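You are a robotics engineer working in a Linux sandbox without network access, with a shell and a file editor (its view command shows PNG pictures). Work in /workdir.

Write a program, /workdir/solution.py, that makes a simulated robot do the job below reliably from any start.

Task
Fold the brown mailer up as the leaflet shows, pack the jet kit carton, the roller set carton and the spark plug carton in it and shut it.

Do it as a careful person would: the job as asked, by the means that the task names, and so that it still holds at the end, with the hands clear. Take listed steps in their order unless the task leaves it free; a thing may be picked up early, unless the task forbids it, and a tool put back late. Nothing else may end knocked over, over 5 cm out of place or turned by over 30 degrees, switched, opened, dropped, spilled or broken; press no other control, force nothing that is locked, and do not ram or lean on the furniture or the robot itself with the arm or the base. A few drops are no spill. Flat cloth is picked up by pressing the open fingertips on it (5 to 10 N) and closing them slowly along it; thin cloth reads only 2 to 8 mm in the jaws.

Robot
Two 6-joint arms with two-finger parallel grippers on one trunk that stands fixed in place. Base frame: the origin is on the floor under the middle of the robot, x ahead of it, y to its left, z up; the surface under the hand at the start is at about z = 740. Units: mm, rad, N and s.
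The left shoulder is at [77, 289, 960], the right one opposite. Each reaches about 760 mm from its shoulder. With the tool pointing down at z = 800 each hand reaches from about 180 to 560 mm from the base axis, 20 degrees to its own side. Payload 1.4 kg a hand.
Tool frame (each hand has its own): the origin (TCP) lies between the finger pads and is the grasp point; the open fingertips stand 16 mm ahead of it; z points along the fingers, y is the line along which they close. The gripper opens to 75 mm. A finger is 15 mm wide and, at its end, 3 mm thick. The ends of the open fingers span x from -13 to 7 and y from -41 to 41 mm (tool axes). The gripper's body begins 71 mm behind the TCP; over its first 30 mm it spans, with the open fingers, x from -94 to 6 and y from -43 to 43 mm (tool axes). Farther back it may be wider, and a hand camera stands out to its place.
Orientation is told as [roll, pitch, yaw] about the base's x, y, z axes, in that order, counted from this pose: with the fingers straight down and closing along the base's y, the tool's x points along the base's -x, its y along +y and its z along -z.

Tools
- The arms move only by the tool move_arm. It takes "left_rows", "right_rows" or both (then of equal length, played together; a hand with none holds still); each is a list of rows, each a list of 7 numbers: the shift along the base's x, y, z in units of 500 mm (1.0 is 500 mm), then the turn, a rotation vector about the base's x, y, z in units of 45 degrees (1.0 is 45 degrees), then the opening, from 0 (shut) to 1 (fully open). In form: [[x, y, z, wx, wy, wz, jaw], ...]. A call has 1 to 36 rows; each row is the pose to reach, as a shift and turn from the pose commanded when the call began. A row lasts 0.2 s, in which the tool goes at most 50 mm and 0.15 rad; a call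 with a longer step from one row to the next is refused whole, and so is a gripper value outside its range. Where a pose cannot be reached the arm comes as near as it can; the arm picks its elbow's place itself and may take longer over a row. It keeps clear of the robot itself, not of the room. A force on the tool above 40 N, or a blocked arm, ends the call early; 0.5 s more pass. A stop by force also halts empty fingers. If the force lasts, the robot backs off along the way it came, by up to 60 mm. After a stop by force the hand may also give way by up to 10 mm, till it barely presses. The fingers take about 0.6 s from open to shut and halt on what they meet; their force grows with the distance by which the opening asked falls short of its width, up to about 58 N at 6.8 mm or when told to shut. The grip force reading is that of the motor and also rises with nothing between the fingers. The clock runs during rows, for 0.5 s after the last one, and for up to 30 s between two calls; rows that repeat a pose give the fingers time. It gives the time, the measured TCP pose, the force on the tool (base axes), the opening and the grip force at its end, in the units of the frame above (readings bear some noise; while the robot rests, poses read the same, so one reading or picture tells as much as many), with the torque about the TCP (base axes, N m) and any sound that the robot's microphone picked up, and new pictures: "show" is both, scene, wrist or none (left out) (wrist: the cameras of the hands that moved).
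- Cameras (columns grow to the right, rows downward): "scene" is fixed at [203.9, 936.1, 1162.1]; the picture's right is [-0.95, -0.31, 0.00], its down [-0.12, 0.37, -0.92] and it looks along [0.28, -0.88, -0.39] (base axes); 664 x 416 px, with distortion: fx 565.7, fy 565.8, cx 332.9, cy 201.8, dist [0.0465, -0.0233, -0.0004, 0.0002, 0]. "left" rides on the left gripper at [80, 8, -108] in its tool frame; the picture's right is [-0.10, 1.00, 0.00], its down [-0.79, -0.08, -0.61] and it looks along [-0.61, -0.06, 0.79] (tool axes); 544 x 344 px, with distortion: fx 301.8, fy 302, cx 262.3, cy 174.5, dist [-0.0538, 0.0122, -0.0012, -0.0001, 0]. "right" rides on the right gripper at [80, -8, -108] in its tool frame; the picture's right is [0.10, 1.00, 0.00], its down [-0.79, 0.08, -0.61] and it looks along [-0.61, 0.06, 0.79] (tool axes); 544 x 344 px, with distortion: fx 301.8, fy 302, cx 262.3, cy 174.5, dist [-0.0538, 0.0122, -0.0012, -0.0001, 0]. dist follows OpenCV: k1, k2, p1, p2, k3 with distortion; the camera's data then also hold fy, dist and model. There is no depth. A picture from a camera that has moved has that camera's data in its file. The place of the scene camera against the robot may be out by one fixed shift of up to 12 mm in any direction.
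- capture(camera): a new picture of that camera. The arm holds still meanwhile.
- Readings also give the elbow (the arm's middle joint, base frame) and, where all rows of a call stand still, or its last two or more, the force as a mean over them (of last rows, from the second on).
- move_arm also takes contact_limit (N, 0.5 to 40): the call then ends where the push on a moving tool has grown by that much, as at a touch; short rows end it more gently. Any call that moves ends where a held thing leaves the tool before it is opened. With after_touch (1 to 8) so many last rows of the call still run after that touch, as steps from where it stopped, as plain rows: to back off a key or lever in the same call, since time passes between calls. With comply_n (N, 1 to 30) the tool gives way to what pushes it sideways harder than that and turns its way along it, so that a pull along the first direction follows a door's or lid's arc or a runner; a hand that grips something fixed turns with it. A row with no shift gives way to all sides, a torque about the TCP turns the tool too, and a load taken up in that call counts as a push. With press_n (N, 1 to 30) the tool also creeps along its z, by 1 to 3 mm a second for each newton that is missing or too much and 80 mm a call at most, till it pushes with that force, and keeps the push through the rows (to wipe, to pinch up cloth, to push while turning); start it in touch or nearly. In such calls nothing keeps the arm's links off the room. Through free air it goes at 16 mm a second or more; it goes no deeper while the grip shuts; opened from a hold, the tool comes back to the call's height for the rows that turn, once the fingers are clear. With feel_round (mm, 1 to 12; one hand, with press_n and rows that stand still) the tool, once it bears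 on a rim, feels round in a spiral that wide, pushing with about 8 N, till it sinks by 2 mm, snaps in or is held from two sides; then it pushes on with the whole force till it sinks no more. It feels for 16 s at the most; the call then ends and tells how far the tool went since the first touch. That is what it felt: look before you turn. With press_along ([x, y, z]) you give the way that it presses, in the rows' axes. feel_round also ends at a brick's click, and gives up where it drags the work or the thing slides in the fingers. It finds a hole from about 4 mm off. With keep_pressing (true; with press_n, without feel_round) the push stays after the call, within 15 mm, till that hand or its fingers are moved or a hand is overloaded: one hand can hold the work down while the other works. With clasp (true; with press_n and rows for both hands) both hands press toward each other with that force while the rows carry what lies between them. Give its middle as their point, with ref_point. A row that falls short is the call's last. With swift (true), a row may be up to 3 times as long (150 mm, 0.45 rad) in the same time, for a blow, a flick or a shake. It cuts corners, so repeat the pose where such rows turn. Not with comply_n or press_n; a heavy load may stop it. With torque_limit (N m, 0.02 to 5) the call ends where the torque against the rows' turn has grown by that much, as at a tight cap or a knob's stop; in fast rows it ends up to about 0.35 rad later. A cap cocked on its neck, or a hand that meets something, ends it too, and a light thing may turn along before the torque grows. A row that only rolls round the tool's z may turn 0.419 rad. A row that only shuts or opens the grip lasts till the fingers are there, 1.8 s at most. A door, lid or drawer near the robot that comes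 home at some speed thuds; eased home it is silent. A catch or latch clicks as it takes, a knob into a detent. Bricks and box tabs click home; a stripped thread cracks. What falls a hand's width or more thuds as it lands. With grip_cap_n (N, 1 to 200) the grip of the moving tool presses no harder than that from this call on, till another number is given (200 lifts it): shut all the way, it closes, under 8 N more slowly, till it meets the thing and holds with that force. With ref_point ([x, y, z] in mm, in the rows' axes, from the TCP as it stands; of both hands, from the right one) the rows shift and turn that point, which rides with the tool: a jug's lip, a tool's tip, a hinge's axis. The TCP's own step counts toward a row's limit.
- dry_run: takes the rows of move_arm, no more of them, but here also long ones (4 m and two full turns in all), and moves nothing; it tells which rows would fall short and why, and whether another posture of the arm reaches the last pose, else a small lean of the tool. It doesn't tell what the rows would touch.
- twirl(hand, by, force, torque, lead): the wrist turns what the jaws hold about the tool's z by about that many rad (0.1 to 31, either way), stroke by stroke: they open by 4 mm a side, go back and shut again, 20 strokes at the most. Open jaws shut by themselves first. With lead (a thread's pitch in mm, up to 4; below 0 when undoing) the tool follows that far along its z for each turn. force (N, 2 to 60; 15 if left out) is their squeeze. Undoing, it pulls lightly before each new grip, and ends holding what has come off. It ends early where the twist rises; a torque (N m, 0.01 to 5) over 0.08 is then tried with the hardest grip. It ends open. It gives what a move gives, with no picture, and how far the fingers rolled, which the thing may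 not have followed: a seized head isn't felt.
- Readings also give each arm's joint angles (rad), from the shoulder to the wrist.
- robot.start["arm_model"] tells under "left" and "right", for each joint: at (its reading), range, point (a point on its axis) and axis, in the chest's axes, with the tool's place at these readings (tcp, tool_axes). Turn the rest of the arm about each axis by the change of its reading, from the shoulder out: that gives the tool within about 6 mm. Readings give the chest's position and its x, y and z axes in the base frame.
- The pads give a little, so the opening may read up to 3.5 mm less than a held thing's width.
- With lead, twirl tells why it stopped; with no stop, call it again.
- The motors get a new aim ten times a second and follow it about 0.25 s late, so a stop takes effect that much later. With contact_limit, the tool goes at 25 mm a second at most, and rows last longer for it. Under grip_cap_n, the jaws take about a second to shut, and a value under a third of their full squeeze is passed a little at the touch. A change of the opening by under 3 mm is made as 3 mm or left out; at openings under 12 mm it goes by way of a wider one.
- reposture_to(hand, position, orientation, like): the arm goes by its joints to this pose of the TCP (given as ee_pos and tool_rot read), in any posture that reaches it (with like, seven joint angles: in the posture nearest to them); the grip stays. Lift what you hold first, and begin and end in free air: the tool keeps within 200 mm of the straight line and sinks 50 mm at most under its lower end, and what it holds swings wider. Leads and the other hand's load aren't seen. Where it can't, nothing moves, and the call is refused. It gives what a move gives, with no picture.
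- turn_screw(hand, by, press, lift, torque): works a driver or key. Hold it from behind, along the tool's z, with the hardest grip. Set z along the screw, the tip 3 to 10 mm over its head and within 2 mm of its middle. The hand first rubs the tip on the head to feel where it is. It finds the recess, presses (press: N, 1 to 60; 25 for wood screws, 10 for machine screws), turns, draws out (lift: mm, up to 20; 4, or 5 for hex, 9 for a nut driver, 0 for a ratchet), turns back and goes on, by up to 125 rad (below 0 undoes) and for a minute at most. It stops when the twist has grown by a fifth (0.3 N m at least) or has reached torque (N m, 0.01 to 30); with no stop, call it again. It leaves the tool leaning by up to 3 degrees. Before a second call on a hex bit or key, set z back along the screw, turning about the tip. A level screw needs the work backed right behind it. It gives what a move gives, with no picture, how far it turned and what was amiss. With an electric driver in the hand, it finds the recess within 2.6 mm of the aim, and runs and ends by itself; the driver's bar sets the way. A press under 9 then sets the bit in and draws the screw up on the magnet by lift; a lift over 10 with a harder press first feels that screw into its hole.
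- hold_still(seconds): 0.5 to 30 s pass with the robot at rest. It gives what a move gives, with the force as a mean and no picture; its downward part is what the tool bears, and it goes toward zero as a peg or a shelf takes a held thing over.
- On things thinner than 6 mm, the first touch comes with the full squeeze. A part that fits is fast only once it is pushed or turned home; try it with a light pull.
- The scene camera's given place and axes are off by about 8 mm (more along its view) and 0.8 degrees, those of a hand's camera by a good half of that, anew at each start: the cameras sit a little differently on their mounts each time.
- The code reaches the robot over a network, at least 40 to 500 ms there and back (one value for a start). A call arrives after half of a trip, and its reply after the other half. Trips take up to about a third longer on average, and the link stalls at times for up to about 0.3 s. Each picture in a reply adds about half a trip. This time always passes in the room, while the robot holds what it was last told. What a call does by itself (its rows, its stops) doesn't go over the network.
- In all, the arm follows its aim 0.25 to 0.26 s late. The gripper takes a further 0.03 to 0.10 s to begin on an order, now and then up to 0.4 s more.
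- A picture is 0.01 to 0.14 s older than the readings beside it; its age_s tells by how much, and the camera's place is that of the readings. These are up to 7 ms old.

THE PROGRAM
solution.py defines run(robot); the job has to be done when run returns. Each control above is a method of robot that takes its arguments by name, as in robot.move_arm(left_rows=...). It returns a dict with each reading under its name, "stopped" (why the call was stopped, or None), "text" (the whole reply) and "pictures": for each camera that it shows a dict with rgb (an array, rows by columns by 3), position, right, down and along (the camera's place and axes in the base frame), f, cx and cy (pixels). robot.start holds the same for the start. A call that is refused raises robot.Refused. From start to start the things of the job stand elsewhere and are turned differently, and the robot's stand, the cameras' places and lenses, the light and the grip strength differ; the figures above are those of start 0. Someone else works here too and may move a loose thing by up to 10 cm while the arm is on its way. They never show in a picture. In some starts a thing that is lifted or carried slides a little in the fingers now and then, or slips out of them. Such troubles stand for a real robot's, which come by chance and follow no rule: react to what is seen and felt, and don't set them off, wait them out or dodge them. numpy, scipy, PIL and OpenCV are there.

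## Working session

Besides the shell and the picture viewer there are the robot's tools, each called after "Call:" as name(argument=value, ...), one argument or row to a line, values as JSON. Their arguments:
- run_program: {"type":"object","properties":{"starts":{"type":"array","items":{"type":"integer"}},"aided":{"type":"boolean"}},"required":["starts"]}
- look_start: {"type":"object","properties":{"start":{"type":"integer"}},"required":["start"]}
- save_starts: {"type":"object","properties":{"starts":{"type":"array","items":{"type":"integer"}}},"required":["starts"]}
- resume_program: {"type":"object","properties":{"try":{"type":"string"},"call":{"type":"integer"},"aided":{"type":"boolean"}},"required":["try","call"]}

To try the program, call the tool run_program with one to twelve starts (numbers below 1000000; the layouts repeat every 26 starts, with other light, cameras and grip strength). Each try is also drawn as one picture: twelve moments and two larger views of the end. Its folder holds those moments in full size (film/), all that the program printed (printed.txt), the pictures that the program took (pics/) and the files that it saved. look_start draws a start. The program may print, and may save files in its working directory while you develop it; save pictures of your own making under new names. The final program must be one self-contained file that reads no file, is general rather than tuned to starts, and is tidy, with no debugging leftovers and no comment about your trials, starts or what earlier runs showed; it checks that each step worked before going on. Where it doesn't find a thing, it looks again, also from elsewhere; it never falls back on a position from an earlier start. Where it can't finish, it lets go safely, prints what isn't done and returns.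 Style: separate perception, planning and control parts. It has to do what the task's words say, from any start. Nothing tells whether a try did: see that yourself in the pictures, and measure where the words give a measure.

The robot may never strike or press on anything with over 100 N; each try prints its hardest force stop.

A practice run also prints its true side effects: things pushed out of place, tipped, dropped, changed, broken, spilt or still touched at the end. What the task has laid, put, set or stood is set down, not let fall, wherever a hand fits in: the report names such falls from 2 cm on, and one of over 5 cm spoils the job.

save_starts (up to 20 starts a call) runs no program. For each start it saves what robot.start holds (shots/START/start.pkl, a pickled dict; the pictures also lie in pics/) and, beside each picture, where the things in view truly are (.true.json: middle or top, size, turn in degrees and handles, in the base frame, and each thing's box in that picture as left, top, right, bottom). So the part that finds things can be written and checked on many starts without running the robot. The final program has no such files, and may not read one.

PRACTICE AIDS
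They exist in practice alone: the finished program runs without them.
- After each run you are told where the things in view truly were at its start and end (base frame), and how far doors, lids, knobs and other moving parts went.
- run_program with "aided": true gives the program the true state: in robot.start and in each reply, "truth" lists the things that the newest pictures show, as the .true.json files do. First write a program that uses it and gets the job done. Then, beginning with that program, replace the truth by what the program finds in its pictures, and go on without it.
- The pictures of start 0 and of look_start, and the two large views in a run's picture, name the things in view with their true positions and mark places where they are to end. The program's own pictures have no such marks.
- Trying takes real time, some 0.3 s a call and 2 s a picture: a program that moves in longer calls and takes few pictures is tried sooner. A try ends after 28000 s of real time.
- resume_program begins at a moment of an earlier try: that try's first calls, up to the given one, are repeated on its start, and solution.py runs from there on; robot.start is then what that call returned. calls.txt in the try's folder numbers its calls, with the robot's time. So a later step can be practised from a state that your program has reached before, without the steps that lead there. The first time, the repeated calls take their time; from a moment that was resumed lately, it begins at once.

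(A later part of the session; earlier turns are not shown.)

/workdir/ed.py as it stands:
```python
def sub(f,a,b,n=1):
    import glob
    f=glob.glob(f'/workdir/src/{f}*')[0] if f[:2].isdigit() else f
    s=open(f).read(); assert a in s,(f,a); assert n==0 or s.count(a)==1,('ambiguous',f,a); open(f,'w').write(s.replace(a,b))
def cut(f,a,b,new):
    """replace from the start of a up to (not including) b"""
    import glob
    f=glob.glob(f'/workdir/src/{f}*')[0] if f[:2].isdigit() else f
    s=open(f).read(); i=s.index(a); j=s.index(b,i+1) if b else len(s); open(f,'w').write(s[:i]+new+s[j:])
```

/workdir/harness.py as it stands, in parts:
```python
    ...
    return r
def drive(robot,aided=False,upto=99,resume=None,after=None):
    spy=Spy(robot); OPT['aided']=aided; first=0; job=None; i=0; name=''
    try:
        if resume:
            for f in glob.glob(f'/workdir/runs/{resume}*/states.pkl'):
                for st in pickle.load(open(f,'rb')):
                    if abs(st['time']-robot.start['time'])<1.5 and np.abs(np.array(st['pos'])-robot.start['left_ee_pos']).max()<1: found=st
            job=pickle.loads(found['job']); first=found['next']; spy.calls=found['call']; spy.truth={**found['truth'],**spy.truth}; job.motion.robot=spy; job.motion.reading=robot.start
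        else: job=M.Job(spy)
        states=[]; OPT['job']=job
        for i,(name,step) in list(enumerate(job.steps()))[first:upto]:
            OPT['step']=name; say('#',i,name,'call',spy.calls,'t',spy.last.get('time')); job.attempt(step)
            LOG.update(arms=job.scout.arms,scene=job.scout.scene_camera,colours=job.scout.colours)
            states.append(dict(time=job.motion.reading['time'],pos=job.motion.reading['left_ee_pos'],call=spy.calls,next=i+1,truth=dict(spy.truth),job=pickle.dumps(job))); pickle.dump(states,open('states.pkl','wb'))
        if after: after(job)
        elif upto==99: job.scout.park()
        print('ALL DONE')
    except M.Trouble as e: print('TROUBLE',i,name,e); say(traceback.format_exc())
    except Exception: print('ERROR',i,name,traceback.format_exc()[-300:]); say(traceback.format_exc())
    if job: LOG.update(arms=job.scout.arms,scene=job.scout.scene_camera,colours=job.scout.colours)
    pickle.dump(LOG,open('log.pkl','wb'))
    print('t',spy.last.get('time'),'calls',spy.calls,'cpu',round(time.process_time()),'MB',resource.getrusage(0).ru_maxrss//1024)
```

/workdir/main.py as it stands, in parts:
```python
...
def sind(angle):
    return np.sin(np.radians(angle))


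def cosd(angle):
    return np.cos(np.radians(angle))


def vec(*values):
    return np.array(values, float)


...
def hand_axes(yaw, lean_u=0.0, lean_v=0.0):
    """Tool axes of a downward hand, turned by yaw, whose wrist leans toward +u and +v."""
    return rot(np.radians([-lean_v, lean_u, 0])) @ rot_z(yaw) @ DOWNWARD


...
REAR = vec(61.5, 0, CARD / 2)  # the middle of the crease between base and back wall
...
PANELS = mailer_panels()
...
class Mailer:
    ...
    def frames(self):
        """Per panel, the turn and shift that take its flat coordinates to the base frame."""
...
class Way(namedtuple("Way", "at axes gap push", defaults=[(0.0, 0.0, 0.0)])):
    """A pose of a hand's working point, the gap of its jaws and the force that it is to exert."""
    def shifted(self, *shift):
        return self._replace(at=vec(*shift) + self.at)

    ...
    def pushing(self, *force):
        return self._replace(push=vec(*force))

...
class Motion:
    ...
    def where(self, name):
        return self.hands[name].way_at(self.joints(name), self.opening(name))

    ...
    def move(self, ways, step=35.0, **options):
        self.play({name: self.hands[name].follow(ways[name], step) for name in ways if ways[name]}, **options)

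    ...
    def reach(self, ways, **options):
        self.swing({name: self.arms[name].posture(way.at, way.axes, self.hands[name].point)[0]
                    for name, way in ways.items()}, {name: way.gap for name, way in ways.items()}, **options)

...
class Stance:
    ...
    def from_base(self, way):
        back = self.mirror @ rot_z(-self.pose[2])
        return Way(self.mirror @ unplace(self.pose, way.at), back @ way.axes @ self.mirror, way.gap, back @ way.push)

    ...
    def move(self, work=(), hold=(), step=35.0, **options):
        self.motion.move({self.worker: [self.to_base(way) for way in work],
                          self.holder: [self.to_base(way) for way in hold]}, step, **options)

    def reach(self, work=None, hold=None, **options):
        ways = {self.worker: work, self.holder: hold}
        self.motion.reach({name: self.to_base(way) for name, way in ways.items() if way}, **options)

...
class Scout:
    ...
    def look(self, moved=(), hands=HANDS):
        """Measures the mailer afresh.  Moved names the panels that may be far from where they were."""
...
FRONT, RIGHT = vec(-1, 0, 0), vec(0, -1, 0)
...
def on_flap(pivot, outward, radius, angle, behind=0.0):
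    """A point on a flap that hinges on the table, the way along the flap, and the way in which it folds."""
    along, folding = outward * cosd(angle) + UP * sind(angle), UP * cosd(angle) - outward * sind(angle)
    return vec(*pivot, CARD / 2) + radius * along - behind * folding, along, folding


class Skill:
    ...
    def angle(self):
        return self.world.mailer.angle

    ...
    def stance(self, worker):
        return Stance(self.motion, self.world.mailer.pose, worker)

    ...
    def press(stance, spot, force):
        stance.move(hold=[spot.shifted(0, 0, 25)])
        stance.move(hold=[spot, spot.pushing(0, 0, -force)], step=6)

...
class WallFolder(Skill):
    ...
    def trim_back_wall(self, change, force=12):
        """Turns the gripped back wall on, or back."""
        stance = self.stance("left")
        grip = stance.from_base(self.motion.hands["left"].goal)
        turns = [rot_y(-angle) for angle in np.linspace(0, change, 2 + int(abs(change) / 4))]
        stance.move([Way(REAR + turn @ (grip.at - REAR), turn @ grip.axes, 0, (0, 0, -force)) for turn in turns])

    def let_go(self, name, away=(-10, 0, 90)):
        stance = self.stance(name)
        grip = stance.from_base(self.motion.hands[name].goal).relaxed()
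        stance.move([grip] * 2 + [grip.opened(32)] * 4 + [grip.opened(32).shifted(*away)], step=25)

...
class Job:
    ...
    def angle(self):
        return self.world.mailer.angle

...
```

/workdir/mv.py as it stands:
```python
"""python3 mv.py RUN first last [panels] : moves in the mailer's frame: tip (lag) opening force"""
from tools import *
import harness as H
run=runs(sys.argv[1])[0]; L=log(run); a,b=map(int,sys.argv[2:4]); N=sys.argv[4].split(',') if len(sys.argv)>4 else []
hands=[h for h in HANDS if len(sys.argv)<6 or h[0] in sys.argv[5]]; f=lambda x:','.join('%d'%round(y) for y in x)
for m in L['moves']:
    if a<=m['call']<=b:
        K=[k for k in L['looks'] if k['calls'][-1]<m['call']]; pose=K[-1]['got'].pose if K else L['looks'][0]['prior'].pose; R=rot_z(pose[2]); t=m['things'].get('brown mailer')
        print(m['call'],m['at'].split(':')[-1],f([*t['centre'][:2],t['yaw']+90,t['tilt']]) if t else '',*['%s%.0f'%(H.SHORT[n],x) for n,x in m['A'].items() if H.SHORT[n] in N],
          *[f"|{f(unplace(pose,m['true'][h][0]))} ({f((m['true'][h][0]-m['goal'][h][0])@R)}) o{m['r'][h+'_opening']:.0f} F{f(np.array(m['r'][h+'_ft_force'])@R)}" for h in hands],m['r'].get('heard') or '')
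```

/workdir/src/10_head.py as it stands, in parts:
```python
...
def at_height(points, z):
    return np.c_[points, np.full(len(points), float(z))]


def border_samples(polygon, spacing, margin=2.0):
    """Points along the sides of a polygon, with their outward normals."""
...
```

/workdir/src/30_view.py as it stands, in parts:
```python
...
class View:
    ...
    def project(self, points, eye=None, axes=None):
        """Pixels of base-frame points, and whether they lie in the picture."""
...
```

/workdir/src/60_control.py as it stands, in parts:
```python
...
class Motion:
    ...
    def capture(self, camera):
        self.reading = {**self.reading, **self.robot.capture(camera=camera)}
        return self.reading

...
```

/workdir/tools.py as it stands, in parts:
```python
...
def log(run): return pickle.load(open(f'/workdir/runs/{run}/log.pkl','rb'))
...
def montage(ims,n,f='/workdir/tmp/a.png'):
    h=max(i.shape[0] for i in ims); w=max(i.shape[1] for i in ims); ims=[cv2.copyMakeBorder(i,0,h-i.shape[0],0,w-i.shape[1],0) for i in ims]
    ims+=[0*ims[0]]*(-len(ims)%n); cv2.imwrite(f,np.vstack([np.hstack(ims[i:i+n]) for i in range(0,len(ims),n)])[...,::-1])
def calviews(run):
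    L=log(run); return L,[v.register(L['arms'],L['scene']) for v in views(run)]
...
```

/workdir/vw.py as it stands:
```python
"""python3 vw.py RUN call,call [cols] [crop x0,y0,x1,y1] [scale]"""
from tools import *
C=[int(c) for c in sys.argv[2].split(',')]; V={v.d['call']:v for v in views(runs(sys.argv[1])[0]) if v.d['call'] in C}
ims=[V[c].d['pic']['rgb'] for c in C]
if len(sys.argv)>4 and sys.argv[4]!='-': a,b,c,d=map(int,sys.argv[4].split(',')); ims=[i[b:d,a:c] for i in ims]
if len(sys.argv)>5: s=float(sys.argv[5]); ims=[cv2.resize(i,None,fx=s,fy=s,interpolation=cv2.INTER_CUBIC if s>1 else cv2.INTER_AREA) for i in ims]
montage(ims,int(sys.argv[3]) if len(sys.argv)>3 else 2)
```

```bash
cd /workdir; python3 - <<'EOF'
from ed import *
sub('harness.py','after=None):','after=None,before=None):')
sub('harness.py',"        states=[]; OPT['job']=job\n","        states=[]; OPT['job']=job\n        if before: before(job)\n")
EOF
cat > solution.py <<'EOF'
import sys; sys.path.insert(0,'/workdir')
from harness import *
from main import *
def before(job):
    for a in job.scout.arms.values():
        a.sag=0.0; a.nominal=copy.copy(a)
    W=job.walls; m=job.motion; T=m.robot.truth
    weight = Way(vec(-25, 160, 2), hand_axes(0, 0, 25), 0)
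    st = W.stance("left"); st.reach(hold=weight.shifted(0, 10, 110)); W.press(st, weight, 6)
    for trial in (0,1):
        job.scout.look(("tilt", "back wall"), hands=("left",)); st=W.stance('left'); start=W.angle['back wall']
        on=lambda a,gap=0:Way(on_flap((61.5, -100), -FRONT, 46, a, -28)[0], hand_axes(0, start - a - 3), gap)
        ready=on(start,38); st.reach(Way(ready.at + vec(-25, 0, 75), hand_axes(0, -20), 38)); st.move([ready.shifted(0, 0, 40), ready], step=15); st.move([on(start)]*5)
        for a in np.linspace(start,min(88,start+63),8):
            st.move([on(a).pushing(0,0,-8 if trial==0 else -np.interp(a,[55,85],[3.5,8]))],step=4); w=st.from_base(m.where('left')); b=T['back wall']['now']; d=w.at-REAR
            print('%.0f: bw%.0f r%.0f s%.0f v%.0f p%.0f y%.0f lfe%.0f F%.0f'%(a,b,d[0]*cosd(b)+d[2]*sind(b),d[2]*cosd(b)-d[0]*sind(b),d[1],np.degrees(np.arccos(-w.axes[2,2])),T['brown mailer']['yaw']+90,T['left front ear']['now'],m.reading['left_ft_force'][2]))
        W.trim_back_wall(-25, force=3); W.let_go("left", (-30, 0, 70))
def run(robot): drive(robot,aided=True,resume='058_start91',before=before,upto=7)
EOF
```

```text
(no output)
```

Call:
resume_program(
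  try="058_start91",
  call=246,
  aided=true,
)

```text
start 91: the program ran to its end; ended at 526 s after 37 calls; force stops 0; side effects: spares box right side is still touched; picture: runs/059_start91/film.png
truly, at the start (base frame, mm): brown mailer middle [418.0, 111.0, 741.0], turned -123.0 degrees; jet kit carton middle [360.0, 397.0, 748.0], turned 14.0 degrees; brown mailer inside top [421.0, 109.0, 743.0], turned -123.0 degrees; roller set carton middle [461.0, -269.0, 749.0], turned 139.0 degrees; spark plug carton middle [313.0, -285.0, 750.0], turned 125.0 degrees; brown mailer front wall middle [336.0, 164.0, 741.0], turned to 0.0 degrees (shut 90.0, open 0.0); brown mailer right inner wall middle [298.0, -73.0, 741.0], turned to 0.0 degrees (shut 90.0, open 0.0); brown mailer right wall top middle [319.0, -40.0, 741.0], turned to 0.0 degrees (shut 90.0, open 0.0); brown mailer left front ear middle [406.0, 271.0, 741.0], turned to -0.0 degrees (shut 90.0, open 0.0); brown mailer right outer wall middle [341.0, -6.0, 741.0], turned to 0.0 degrees (shut 90.0, open 0.0); brown mailer right back ear middle [429.0, -49.0, 741.0], turned to 0.0 degrees (shut 90.0, open 0.0); brown mailer left outer wall middle [494.0, 228.0, 741.0], turned to 0.0 degrees (shut 90.0, open 0.0); brown mailer right front ear middle [267.0, 57.0, 741.0], turned to -0.0 degrees (shut 90.0, open 0.0); brown mailer left wall top middle [516.0, 261.0, 741.0], turned to 0.0 degrees (shut 90.0, open 0.0); brown mailer right lid wing middle [515.0, -96.0, 741.0], turned to 0.0 degrees (shut 90.0, open 0.0); brown mailer back wall middle [500.0, 57.0, 741.0], turned to -0.0 degrees (shut 90.0, open 0.0)
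truly, at the end (base frame, mm): brown mailer middle [411.0, 3.0, 741.0], turned -98.0 degrees; jet kit carton middle [360.0, 397.0, 748.0], turned 14.0 degrees; brown mailer inside top [415.0, 3.0, 743.0], turned -98.0 degrees; roller set carton middle [435.0, -383.0, 749.0], turned 168.0 degrees; spark plug carton middle [313.0, -285.0, 750.0], turned 125.0 degrees; brown mailer right wall top middle [386.0, -175.0, 742.0], turned to 0.2 degrees (shut 90.0, open 0.0); brown mailer right outer wall middle [392.0, -135.0, 741.0], turned to -0.0 degrees (shut 90.0, open 0.0); brown mailer right inner wall middle [381.0, -214.0, 742.0], turned to 0.1 degrees (shut 90.0, open 0.0); brown mailer right front ear middle [362.0, -91.0, 778.0], turned to 88.8 degrees (shut 90.0, open 0.0); brown mailer left front ear middle [389.0, 103.0, 778.0], turned to 98.8 degrees (shut 90.0, open 0.0); brown mailer left back ear middle [504.0, 92.0, 782.0], turned to 89.4 degrees (shut 90.0, open 0.0); brown mailer right back ear middle [477.0, -105.0, 782.0], turned to 92.9 degrees (shut 90.0, open 0.0); brown mailer left outer wall middle [430.0, 142.0, 742.0], turned to 0.4 degrees (shut 90.0, open 0.0); brown mailer left wall top middle [436.0, 182.0, 742.0], turned to 0.0 degrees (shut 90.0, open 0.0); brown mailer front wall middle [348.0, 12.0, 778.0], turned to 87.6 degrees (shut 90.0, open 0.0); brown mailer back wall middle [504.0, -9.0, 758.0], turned to 26.6 degrees (shut 90.0, open 0.0)
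truly, parts that move: brown mailer front wall turns from 90 (shut) to 0 (open) degrees: 0 at the start, 0 to 147 on the way, 87.6 at the end; brown mailer right inner wall turns from 90 (shut) to 0 (open) degrees: 0 at the start, 0 to 0.1 on the way, 0.1 at the end; brown mailer right wall top turns from 90 (shut) to 0 (open) degrees: 0 at the start, -0.1 to 0.2 on the way, 0.2 at the end; brown mailer left front ear turns from 90 (shut) to 0 (open) degrees: -0 at the start, -27.9 to 166.9 on the way, 98.8 at the end; brown mailer right outer wall turns from 90 (shut) to 0 (open) degrees: 0 at the start, 0 to 2.7 on the way, -0 at the end; brown mailer right back ear turns from 90 (shut) to 0 (open) degrees: 0 at the start, 0 to 157.2 on the way, 92.9 at the end; brown mailer left outer wall turns from 90 (shut) to 0 (open) degrees: 0 at the start, 0 to 2.7 on the way, 0.4 at the end; brown mailer right front ear turns from 90 (shut) to 0 (open) degrees: -0 at the start, -27.9 to 150.4 on the way, 88.8 at the end
ALL DONE
t 525.6 calls 283 cpu 1 MB 143
```

```bash
cd /workdir; grep -v "^ look" runs/059_start91/detail.txt | cut -c1-100; python3 mv.py 058_start91 217 226 lfe,fw l | cut -c1-90
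```

```text
14: bw14 r45 s27 v-105 p3 y-7 lfe99 F10
23: bw21 r35 s29 v-102 p10 y-7 lfe99 F6
32: bw28 r27 s31 v-100 p18 y-7 lfe99 F7
41: bw36 r21 s35 v-99 p25 y-7 lfe99 F8
50: bw46 r20 s37 v-100 p34 y-7 lfe99 F9
59: bw54 r20 s38 v-99 p43 y-7 lfe99 F10
68: bw64 r20 s40 v-99 p53 y-7 lfe99 F8
77: bw62 r23 s42 v-96 p62 y-7 lfe99 F11
22: bw23 r48 s31 v-105 p3 y-8 lfe99 F4
32: bw30 r37 s34 v-102 p10 y-8 lfe99 F6
40: bw38 r31 s38 v-101 p18 y-8 lfe99 F5
50: bw46 r26 s42 v-100 p26 y-8 lfe99 F6
58: bw55 r26 s41 v-99 p35 y-8 lfe99 F6
68: bw64 r27 s41 v-99 p44 y-9 lfe99 F8
76: bw71 r26 s42 v-98 p53 y-9 lfe99 F9
86: bw68 r30 s44 v-96 p64 y-9 lfe99 F16
217 1455 406,5,-7,0 fw85 lfe-13 |-100,146,38 (-1,3,3) o0 F0,-1,0 
218 1459 408,3,-8,0 fw85 lfe22 |-50,141,38 (2,0,3) o0 F-2,1,3 
219 1459 408,3,-8,0 fw85 lfe46 |-36,129,35 (-4,1,0) o0 F-2,0,0 
220 1459 408,3,-8,0 fw85 lfe83 |-18,107,37 (4,0,2) o0 F-5,2,1 
221 1459 408,3,-8,0 fw85 lfe120 |-26,85,35 (-1,2,0) o0 F-1,1,0 
222 1459 408,3,-8,0 fw85 lfe167 |-43,64,35 (-4,-1,0) o0 F-1,2,1 
224 1462 408,3,-8,0 fw84 lfe99 |-32,126,34 (-2,1,-1) o0 F2,0,-2 
225 1463 408,3,-8,0 fw84 lfe99 |-33,126,132 (-3,1,-3) o0 F0,1,-2 
226 1464 409,5,-7,14 fw88 lfe99 |-33,126,132 (-3,1,-3) o0 F1,0,0 
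```

```bash
cd /workdir; python3 mv.py 059_start91 254 264 bw l | cut -c1-90; python3 - <<'EOF'
from tools import *
L=log('059_start91')
for m in L['moves']:
    if m['call'] in(255,256,257,259,262,264): print(m['call'],np.degrees(m['r']['left_joint angles']).round(),m['things']['brown mailer']['centre'],m['r']['left_ft_torque'],m['r']['left_opening'],m['r']['left_grip_force'])
print(np.degrees(L['arms']['left'].range).T)
EOF
```

```text
254  408,4,-7,0 bw14 |73,102,116 (-2,2,2) o38 F0,-1,1 
255  408,4,-7,0 bw14 |99,102,43 (0,2,4) o38 F7,-3,0 
256  409,3,-7,0 bw14 |99,105,40 (-1,5,1) o2 F0,1,0 
257  409,3,-7,0 bw14 |99,105,39 (-1,5,-1) o2 F4,-1,10 
258  409,3,-7,0 bw21 |84,102,41 (-10,2,-4) o2 F5,-3,6 
259  409,3,-7,0 bw28 |70,100,42 (-16,0,-8) o2 F2,-2,7 
260  409,3,-7,0 bw36 |57,99,42 (-21,-1,-11) o2 F0,-2,8 
261  409,3,-7,0 bw46 |49,100,41 (-21,0,-14) o2 F-1,-2,9 
262  409,3,-7,0 bw54 |42,99,40 (-20,-1,-16) o2 F-2,0,10 
263  409,3,-7,0 bw64 |35,99,37 (-19,-1,-18) o2 F-1,-1,8 
264  409,3,-7,2 bw62 |34,96,41 (-11,-4,-12) o2 F2,-1,11 
255 [25. 61.  0. 51. 56. 92. 17.] [408.0, 4.0, 741.0] [0.02, 0.05, -0.01] 38.5 0.0
256 [25. 61.  0. 52. 56. 93. 17.] [409.0, 3.0, 742.0] [0.04, 0.04, 0.14] 2.1 59.8
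257 [25. 61.  0. 52. 56. 93. 17.] [409.0, 3.0, 742.0] [0.11, 0.26, 0.08] 2.1 59.6
259 [28. 40.  0. 91. 24. 97. 19.] [409.0, 3.0, 741.0] [0.05, 0.33, -0.04] 2.1 59.7
262 [ 35.  25.   0. 130. -23. 108.  19.] [409.0, 3.0, 741.0] [-0.03, 0.39, 0.0] 2.1 60.2
264 [ 40.  30.   0. 146. -64. 118.  16.] [409.0, 3.0, 743.0] [0.07, 1.47, -0.12] 2.1 61.1
[[-148.  -88.    2.  -88.    2. -118.]
 [ 173.  118.  175.   88.  178.  118.]]
```

```bash
cd /workdir; python3 - <<'EOF'
from ed import *
sub('solution.py','for trial in (0,1):','for trial in (0,):')
sub('solution.py','min(88,start+63),8):','start+36,3):')
sub('solution.py',"            print('%.0f: bw","            job.scout.capture('left')\n            print('%.0f: bw")
EOF
```

```text
(no output)
```

Call:
resume_program(
  try="058_start91",
  call=246,
  aided=true,
)

```text
start 91: the program ran to its end; ended at 496 s after 18 calls; force stops 0; side effects: spares box right side is still touched; picture: runs/060_start91/film.png
truly, at the start (base frame, mm): brown mailer middle [418.0, 111.0, 741.0], turned -123.0 degrees; jet kit carton middle [360.0, 397.0, 748.0], turned 14.0 degrees; brown mailer inside top [421.0, 109.0, 743.0], turned -123.0 degrees; roller set carton middle [461.0, -269.0, 749.0], turned 139.0 degrees; spark plug carton middle [313.0, -285.0, 750.0], turned 125.0 degrees; brown mailer front wall middle [336.0, 164.0, 741.0], turned to 0.0 degrees (shut 90.0, open 0.0); brown mailer right inner wall middle [298.0, -73.0, 741.0], turned to 0.0 degrees (shut 90.0, open 0.0); brown mailer right wall top middle [319.0, -40.0, 741.0], turned to 0.0 degrees (shut 90.0, open 0.0); brown mailer left front ear middle [406.0, 271.0, 741.0], turned to -0.0 degrees (shut 90.0, open 0.0);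 brown mailer right outer wall middle [341.0, -6.0, 741.0], turned to 0.0 degrees (shut 90.0, open 0.0); brown mailer right back ear middle [429.0, -49.0, 741.0], turned to 0.0 degrees (shut 90.0, open 0.0); brown mailer left outer wall middle [494.0, 228.0, 741.0], turned to 0.0 degrees (shut 90.0, open 0.0); brown mailer right front ear middle [267.0, 57.0, 741.0], turned to -0.0 degrees (shut 90.0, open 0.0); brown mailer left wall top middle [516.0, 261.0, 741.0], turned to 0.0 degrees (shut 90.0, open 0.0); brown mailer right lid wing middle [515.0, -96.0, 741.0], turned to 0.0 degrees (shut 90.0, open 0.0); brown mailer back wall middle [500.0, 57.0, 741.0], turned to -0.0 degrees (shut 90.0, open 0.0)
truly, at the end (base frame, mm): brown mailer middle [411.0, 3.0, 741.0], turned -98.0 degrees; jet kit carton middle [360.0, 397.0, 748.0], turned 14.0 degrees; brown mailer inside top [415.0, 3.0, 743.0], turned -98.0 degrees; roller set carton middle [435.0, -383.0, 749.0], turned 168.0 degrees; spark plug carton middle [313.0, -285.0, 750.0], turned 125.0 degrees; brown mailer right wall top middle [387.0, -175.0, 742.0], turned to 0.1 degrees (shut 90.0, open 0.0); brown mailer right outer wall middle [392.0, -135.0, 741.0], turned to -0.0 degrees (shut 90.0, open 0.0); brown mailer right inner wall middle [381.0, -214.0, 742.0], turned to 0.1 degrees (shut 90.0, open 0.0); brown mailer right front ear middle [363.0, -91.0, 778.0], turned to 88.8 degrees (shut 90.0, open 0.0); brown mailer left back ear middle [512.0, 90.0, 778.0], turned to 90.0 degrees (shut 90.0, open 0.0); brown mailer left front ear middle [389.0, 103.0, 778.0], turned to 98.7 degrees (shut 90.0, open 0.0); brown mailer right back ear middle [485.0, -106.0, 778.0], turned to 93.0 degrees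 (shut 90.0, open 0.0); brown mailer left outer wall middle [431.0, 142.0, 741.0], turned to -0.0 degrees (shut 90.0, open 0.0); brown mailer left wall top middle [436.0, 181.0, 742.0], turned to 0.0 degrees (shut 90.0, open 0.0); brown mailer back wall middle [507.0, -10.0, 752.0], turned to 16.3 degrees (shut 90.0, open 0.0); brown mailer left lid wing middle [616.0, 96.0, 777.0], turned to -0.0 degrees (shut 90.0, open 0.0)
truly, parts that move: brown mailer front wall turns from 90 (shut) to 0 (open) degrees: 0 at the start, 0 to 88 on the way, 87.6 at the end; brown mailer right inner wall turns from 90 (shut) to 0 (open) degrees: 0 at the start, 0 to 0.1 on the way, 0.1 at the end; brown mailer right wall top turns from 90 (shut) to 0 (open) degrees: 0 at the start, 0 to 0.1 on the way, 0.1 at the end; brown mailer left front ear turns from 90 (shut) to 0 (open) degrees: -0 at the start, -0 to 98.8 on the way, 98.7 at the end; brown mailer right outer wall turns from 90 (shut) to 0 (open) degrees: 0 at the start, 0 to 0.2 on the way, -0 at the end; brown mailer right back ear turns from 90 (shut) to 0 (open) degrees: 0 at the start, 0 to 93 on the way, 93 at the end; brown mailer left outer wall turns from 90 (shut) to 0 (open) degrees: 0 at the start, 0 to 0.1 on the way, -0 at the end; brown mailer right front ear turns from 90 (shut) to 0 (open) degrees: -0 at the start, -0 to 88.8 on the way, 88.8 at the end
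ALL DONE
t 496.4 calls 264 cpu 1 MB 144
```

```bash
cd /workdir; grep -v "^ look" runs/060_start91/detail.txt | cut -c1-100; python3 - <<'EOF'
from tools import *
L,V=calviews('060_start91'); ims=[]; m=L['looks'][0]['got']
for v in V[-3:]:
    m.angle['back wall']=v.d['truth']['back wall']['now']; im=np.clip(v.rgb*1.4,0,255).astype('u1')
    for n,(R,t) in m.frames().items():
        if 'ear' in n or n in('back wall','left wing'):
            px,s=v.project(at_height(border_samples(PANELS[n].shape,2)[0],1.5)@R.T+t)
            for p in px[s]: cv2.circle(im,tuple(p.round().astype(int)),1,(255,0,0) if 'ear' in n else (0,255,0),-1)
    ims.append(im[:300,60:460])
montage(ims,3)
EOF
```

```text
14: bw14 r46 s31 v-106 p3 y-7 lfe99 F9
32: bw28 r29 s35 v-101 p18 y-7 lfe99 F10
50: bw45 r21 s41 v-99 p34 y-7 lfe99 F10
```

View /workdir/tmp/a.png

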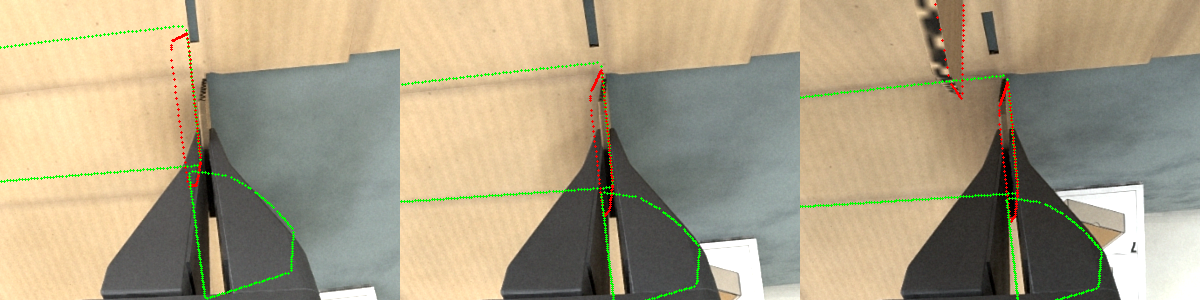

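```bash
cd /workdir && ls && wc -l src/*.py
```

```text
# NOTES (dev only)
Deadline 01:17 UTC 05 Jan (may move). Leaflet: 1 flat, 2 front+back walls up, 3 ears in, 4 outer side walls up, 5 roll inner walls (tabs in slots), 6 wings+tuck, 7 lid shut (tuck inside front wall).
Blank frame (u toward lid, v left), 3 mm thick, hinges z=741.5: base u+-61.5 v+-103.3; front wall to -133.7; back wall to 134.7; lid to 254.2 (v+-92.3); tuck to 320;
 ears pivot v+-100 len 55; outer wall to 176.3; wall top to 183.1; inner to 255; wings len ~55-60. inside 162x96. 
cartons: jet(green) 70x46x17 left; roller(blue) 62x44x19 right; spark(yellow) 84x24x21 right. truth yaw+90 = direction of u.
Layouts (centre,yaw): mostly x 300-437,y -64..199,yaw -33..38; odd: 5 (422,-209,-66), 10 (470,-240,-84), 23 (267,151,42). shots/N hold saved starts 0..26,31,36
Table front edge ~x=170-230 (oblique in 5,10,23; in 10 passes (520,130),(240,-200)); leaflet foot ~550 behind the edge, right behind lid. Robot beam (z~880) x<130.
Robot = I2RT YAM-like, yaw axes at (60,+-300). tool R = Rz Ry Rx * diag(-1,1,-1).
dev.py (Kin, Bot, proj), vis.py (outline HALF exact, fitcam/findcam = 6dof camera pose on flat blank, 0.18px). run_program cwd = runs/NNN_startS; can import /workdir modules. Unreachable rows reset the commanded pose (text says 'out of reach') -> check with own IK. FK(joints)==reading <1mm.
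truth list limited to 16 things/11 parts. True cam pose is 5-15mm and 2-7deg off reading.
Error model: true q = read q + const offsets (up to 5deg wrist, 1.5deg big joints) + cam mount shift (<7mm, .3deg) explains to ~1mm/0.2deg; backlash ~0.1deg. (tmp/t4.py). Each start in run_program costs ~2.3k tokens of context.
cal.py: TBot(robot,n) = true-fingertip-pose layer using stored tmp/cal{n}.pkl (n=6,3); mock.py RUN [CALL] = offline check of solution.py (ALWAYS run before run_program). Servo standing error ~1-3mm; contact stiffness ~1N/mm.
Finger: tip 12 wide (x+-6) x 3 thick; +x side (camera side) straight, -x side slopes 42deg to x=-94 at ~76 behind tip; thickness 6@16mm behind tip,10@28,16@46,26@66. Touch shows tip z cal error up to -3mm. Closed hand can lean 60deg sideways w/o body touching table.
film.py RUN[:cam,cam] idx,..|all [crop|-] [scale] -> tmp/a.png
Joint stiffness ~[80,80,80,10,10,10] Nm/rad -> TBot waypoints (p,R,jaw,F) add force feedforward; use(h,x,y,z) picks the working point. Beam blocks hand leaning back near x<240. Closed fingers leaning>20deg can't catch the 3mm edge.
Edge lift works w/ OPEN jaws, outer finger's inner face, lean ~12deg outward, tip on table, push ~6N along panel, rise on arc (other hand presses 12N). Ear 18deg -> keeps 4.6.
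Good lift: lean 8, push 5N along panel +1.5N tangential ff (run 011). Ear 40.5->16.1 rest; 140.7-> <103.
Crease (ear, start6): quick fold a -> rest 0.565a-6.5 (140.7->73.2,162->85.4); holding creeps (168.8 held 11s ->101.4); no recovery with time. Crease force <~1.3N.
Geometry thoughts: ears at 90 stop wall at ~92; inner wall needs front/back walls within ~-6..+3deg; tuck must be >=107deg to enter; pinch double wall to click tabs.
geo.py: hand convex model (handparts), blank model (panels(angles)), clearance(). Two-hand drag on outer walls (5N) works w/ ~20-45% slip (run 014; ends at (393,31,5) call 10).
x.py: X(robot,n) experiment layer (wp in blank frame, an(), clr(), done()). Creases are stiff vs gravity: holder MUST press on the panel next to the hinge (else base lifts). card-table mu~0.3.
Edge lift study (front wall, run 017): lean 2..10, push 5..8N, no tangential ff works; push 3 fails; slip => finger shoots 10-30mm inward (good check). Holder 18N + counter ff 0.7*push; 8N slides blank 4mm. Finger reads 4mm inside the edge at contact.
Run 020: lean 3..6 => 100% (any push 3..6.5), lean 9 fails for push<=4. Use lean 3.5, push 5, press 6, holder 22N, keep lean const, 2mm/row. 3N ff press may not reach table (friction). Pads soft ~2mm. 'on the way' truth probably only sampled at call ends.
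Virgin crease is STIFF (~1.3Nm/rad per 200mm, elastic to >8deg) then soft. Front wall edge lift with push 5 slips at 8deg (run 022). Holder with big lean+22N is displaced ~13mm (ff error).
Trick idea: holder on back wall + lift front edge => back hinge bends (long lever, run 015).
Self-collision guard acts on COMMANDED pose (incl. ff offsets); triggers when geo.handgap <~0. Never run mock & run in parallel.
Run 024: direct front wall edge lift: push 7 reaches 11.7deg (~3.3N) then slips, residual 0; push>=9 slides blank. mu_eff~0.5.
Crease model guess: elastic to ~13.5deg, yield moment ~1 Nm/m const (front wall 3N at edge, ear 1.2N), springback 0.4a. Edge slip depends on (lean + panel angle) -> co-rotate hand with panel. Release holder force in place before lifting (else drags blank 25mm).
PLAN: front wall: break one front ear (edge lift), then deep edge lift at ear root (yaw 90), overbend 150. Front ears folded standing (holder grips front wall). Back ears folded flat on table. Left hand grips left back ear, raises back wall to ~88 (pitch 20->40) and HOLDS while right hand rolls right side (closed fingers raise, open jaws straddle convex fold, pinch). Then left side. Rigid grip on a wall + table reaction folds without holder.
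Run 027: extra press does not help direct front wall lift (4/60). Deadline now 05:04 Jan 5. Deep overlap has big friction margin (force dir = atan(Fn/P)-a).
Run 029: single-finger holder has no torsion capacity: push must point AT the holder, else blank turns. Real push = nominal - ~2.5N joint friction. mock.py now takes real call numbers.
__pycache__
build.py
cal.py
det.py
dev.py
ed.py
film.py
geo.py
harness.py
jumps.py
main.py
mock.py
mockall.sh
mv.py
pics
pk.py
plot.py
runs
shots
solution.py
src
start0
steps.py
t1.py
t2.py
t3.py
t4.py
tab.py
tmp
tools.py
vis.py
vw.py
x.py
  113 src/10_head.py
  144 src/20_arm.py
   96 src/25_things.py
  207 src/30_view.py
  143 src/35_table.py
  197 src/50_plan.py
  240 src/60_control.py
  154 src/70_look.py
  334 src/80_walls.py
  221 src/85_pack.py
  152 src/90_job.py
 2001 total
```

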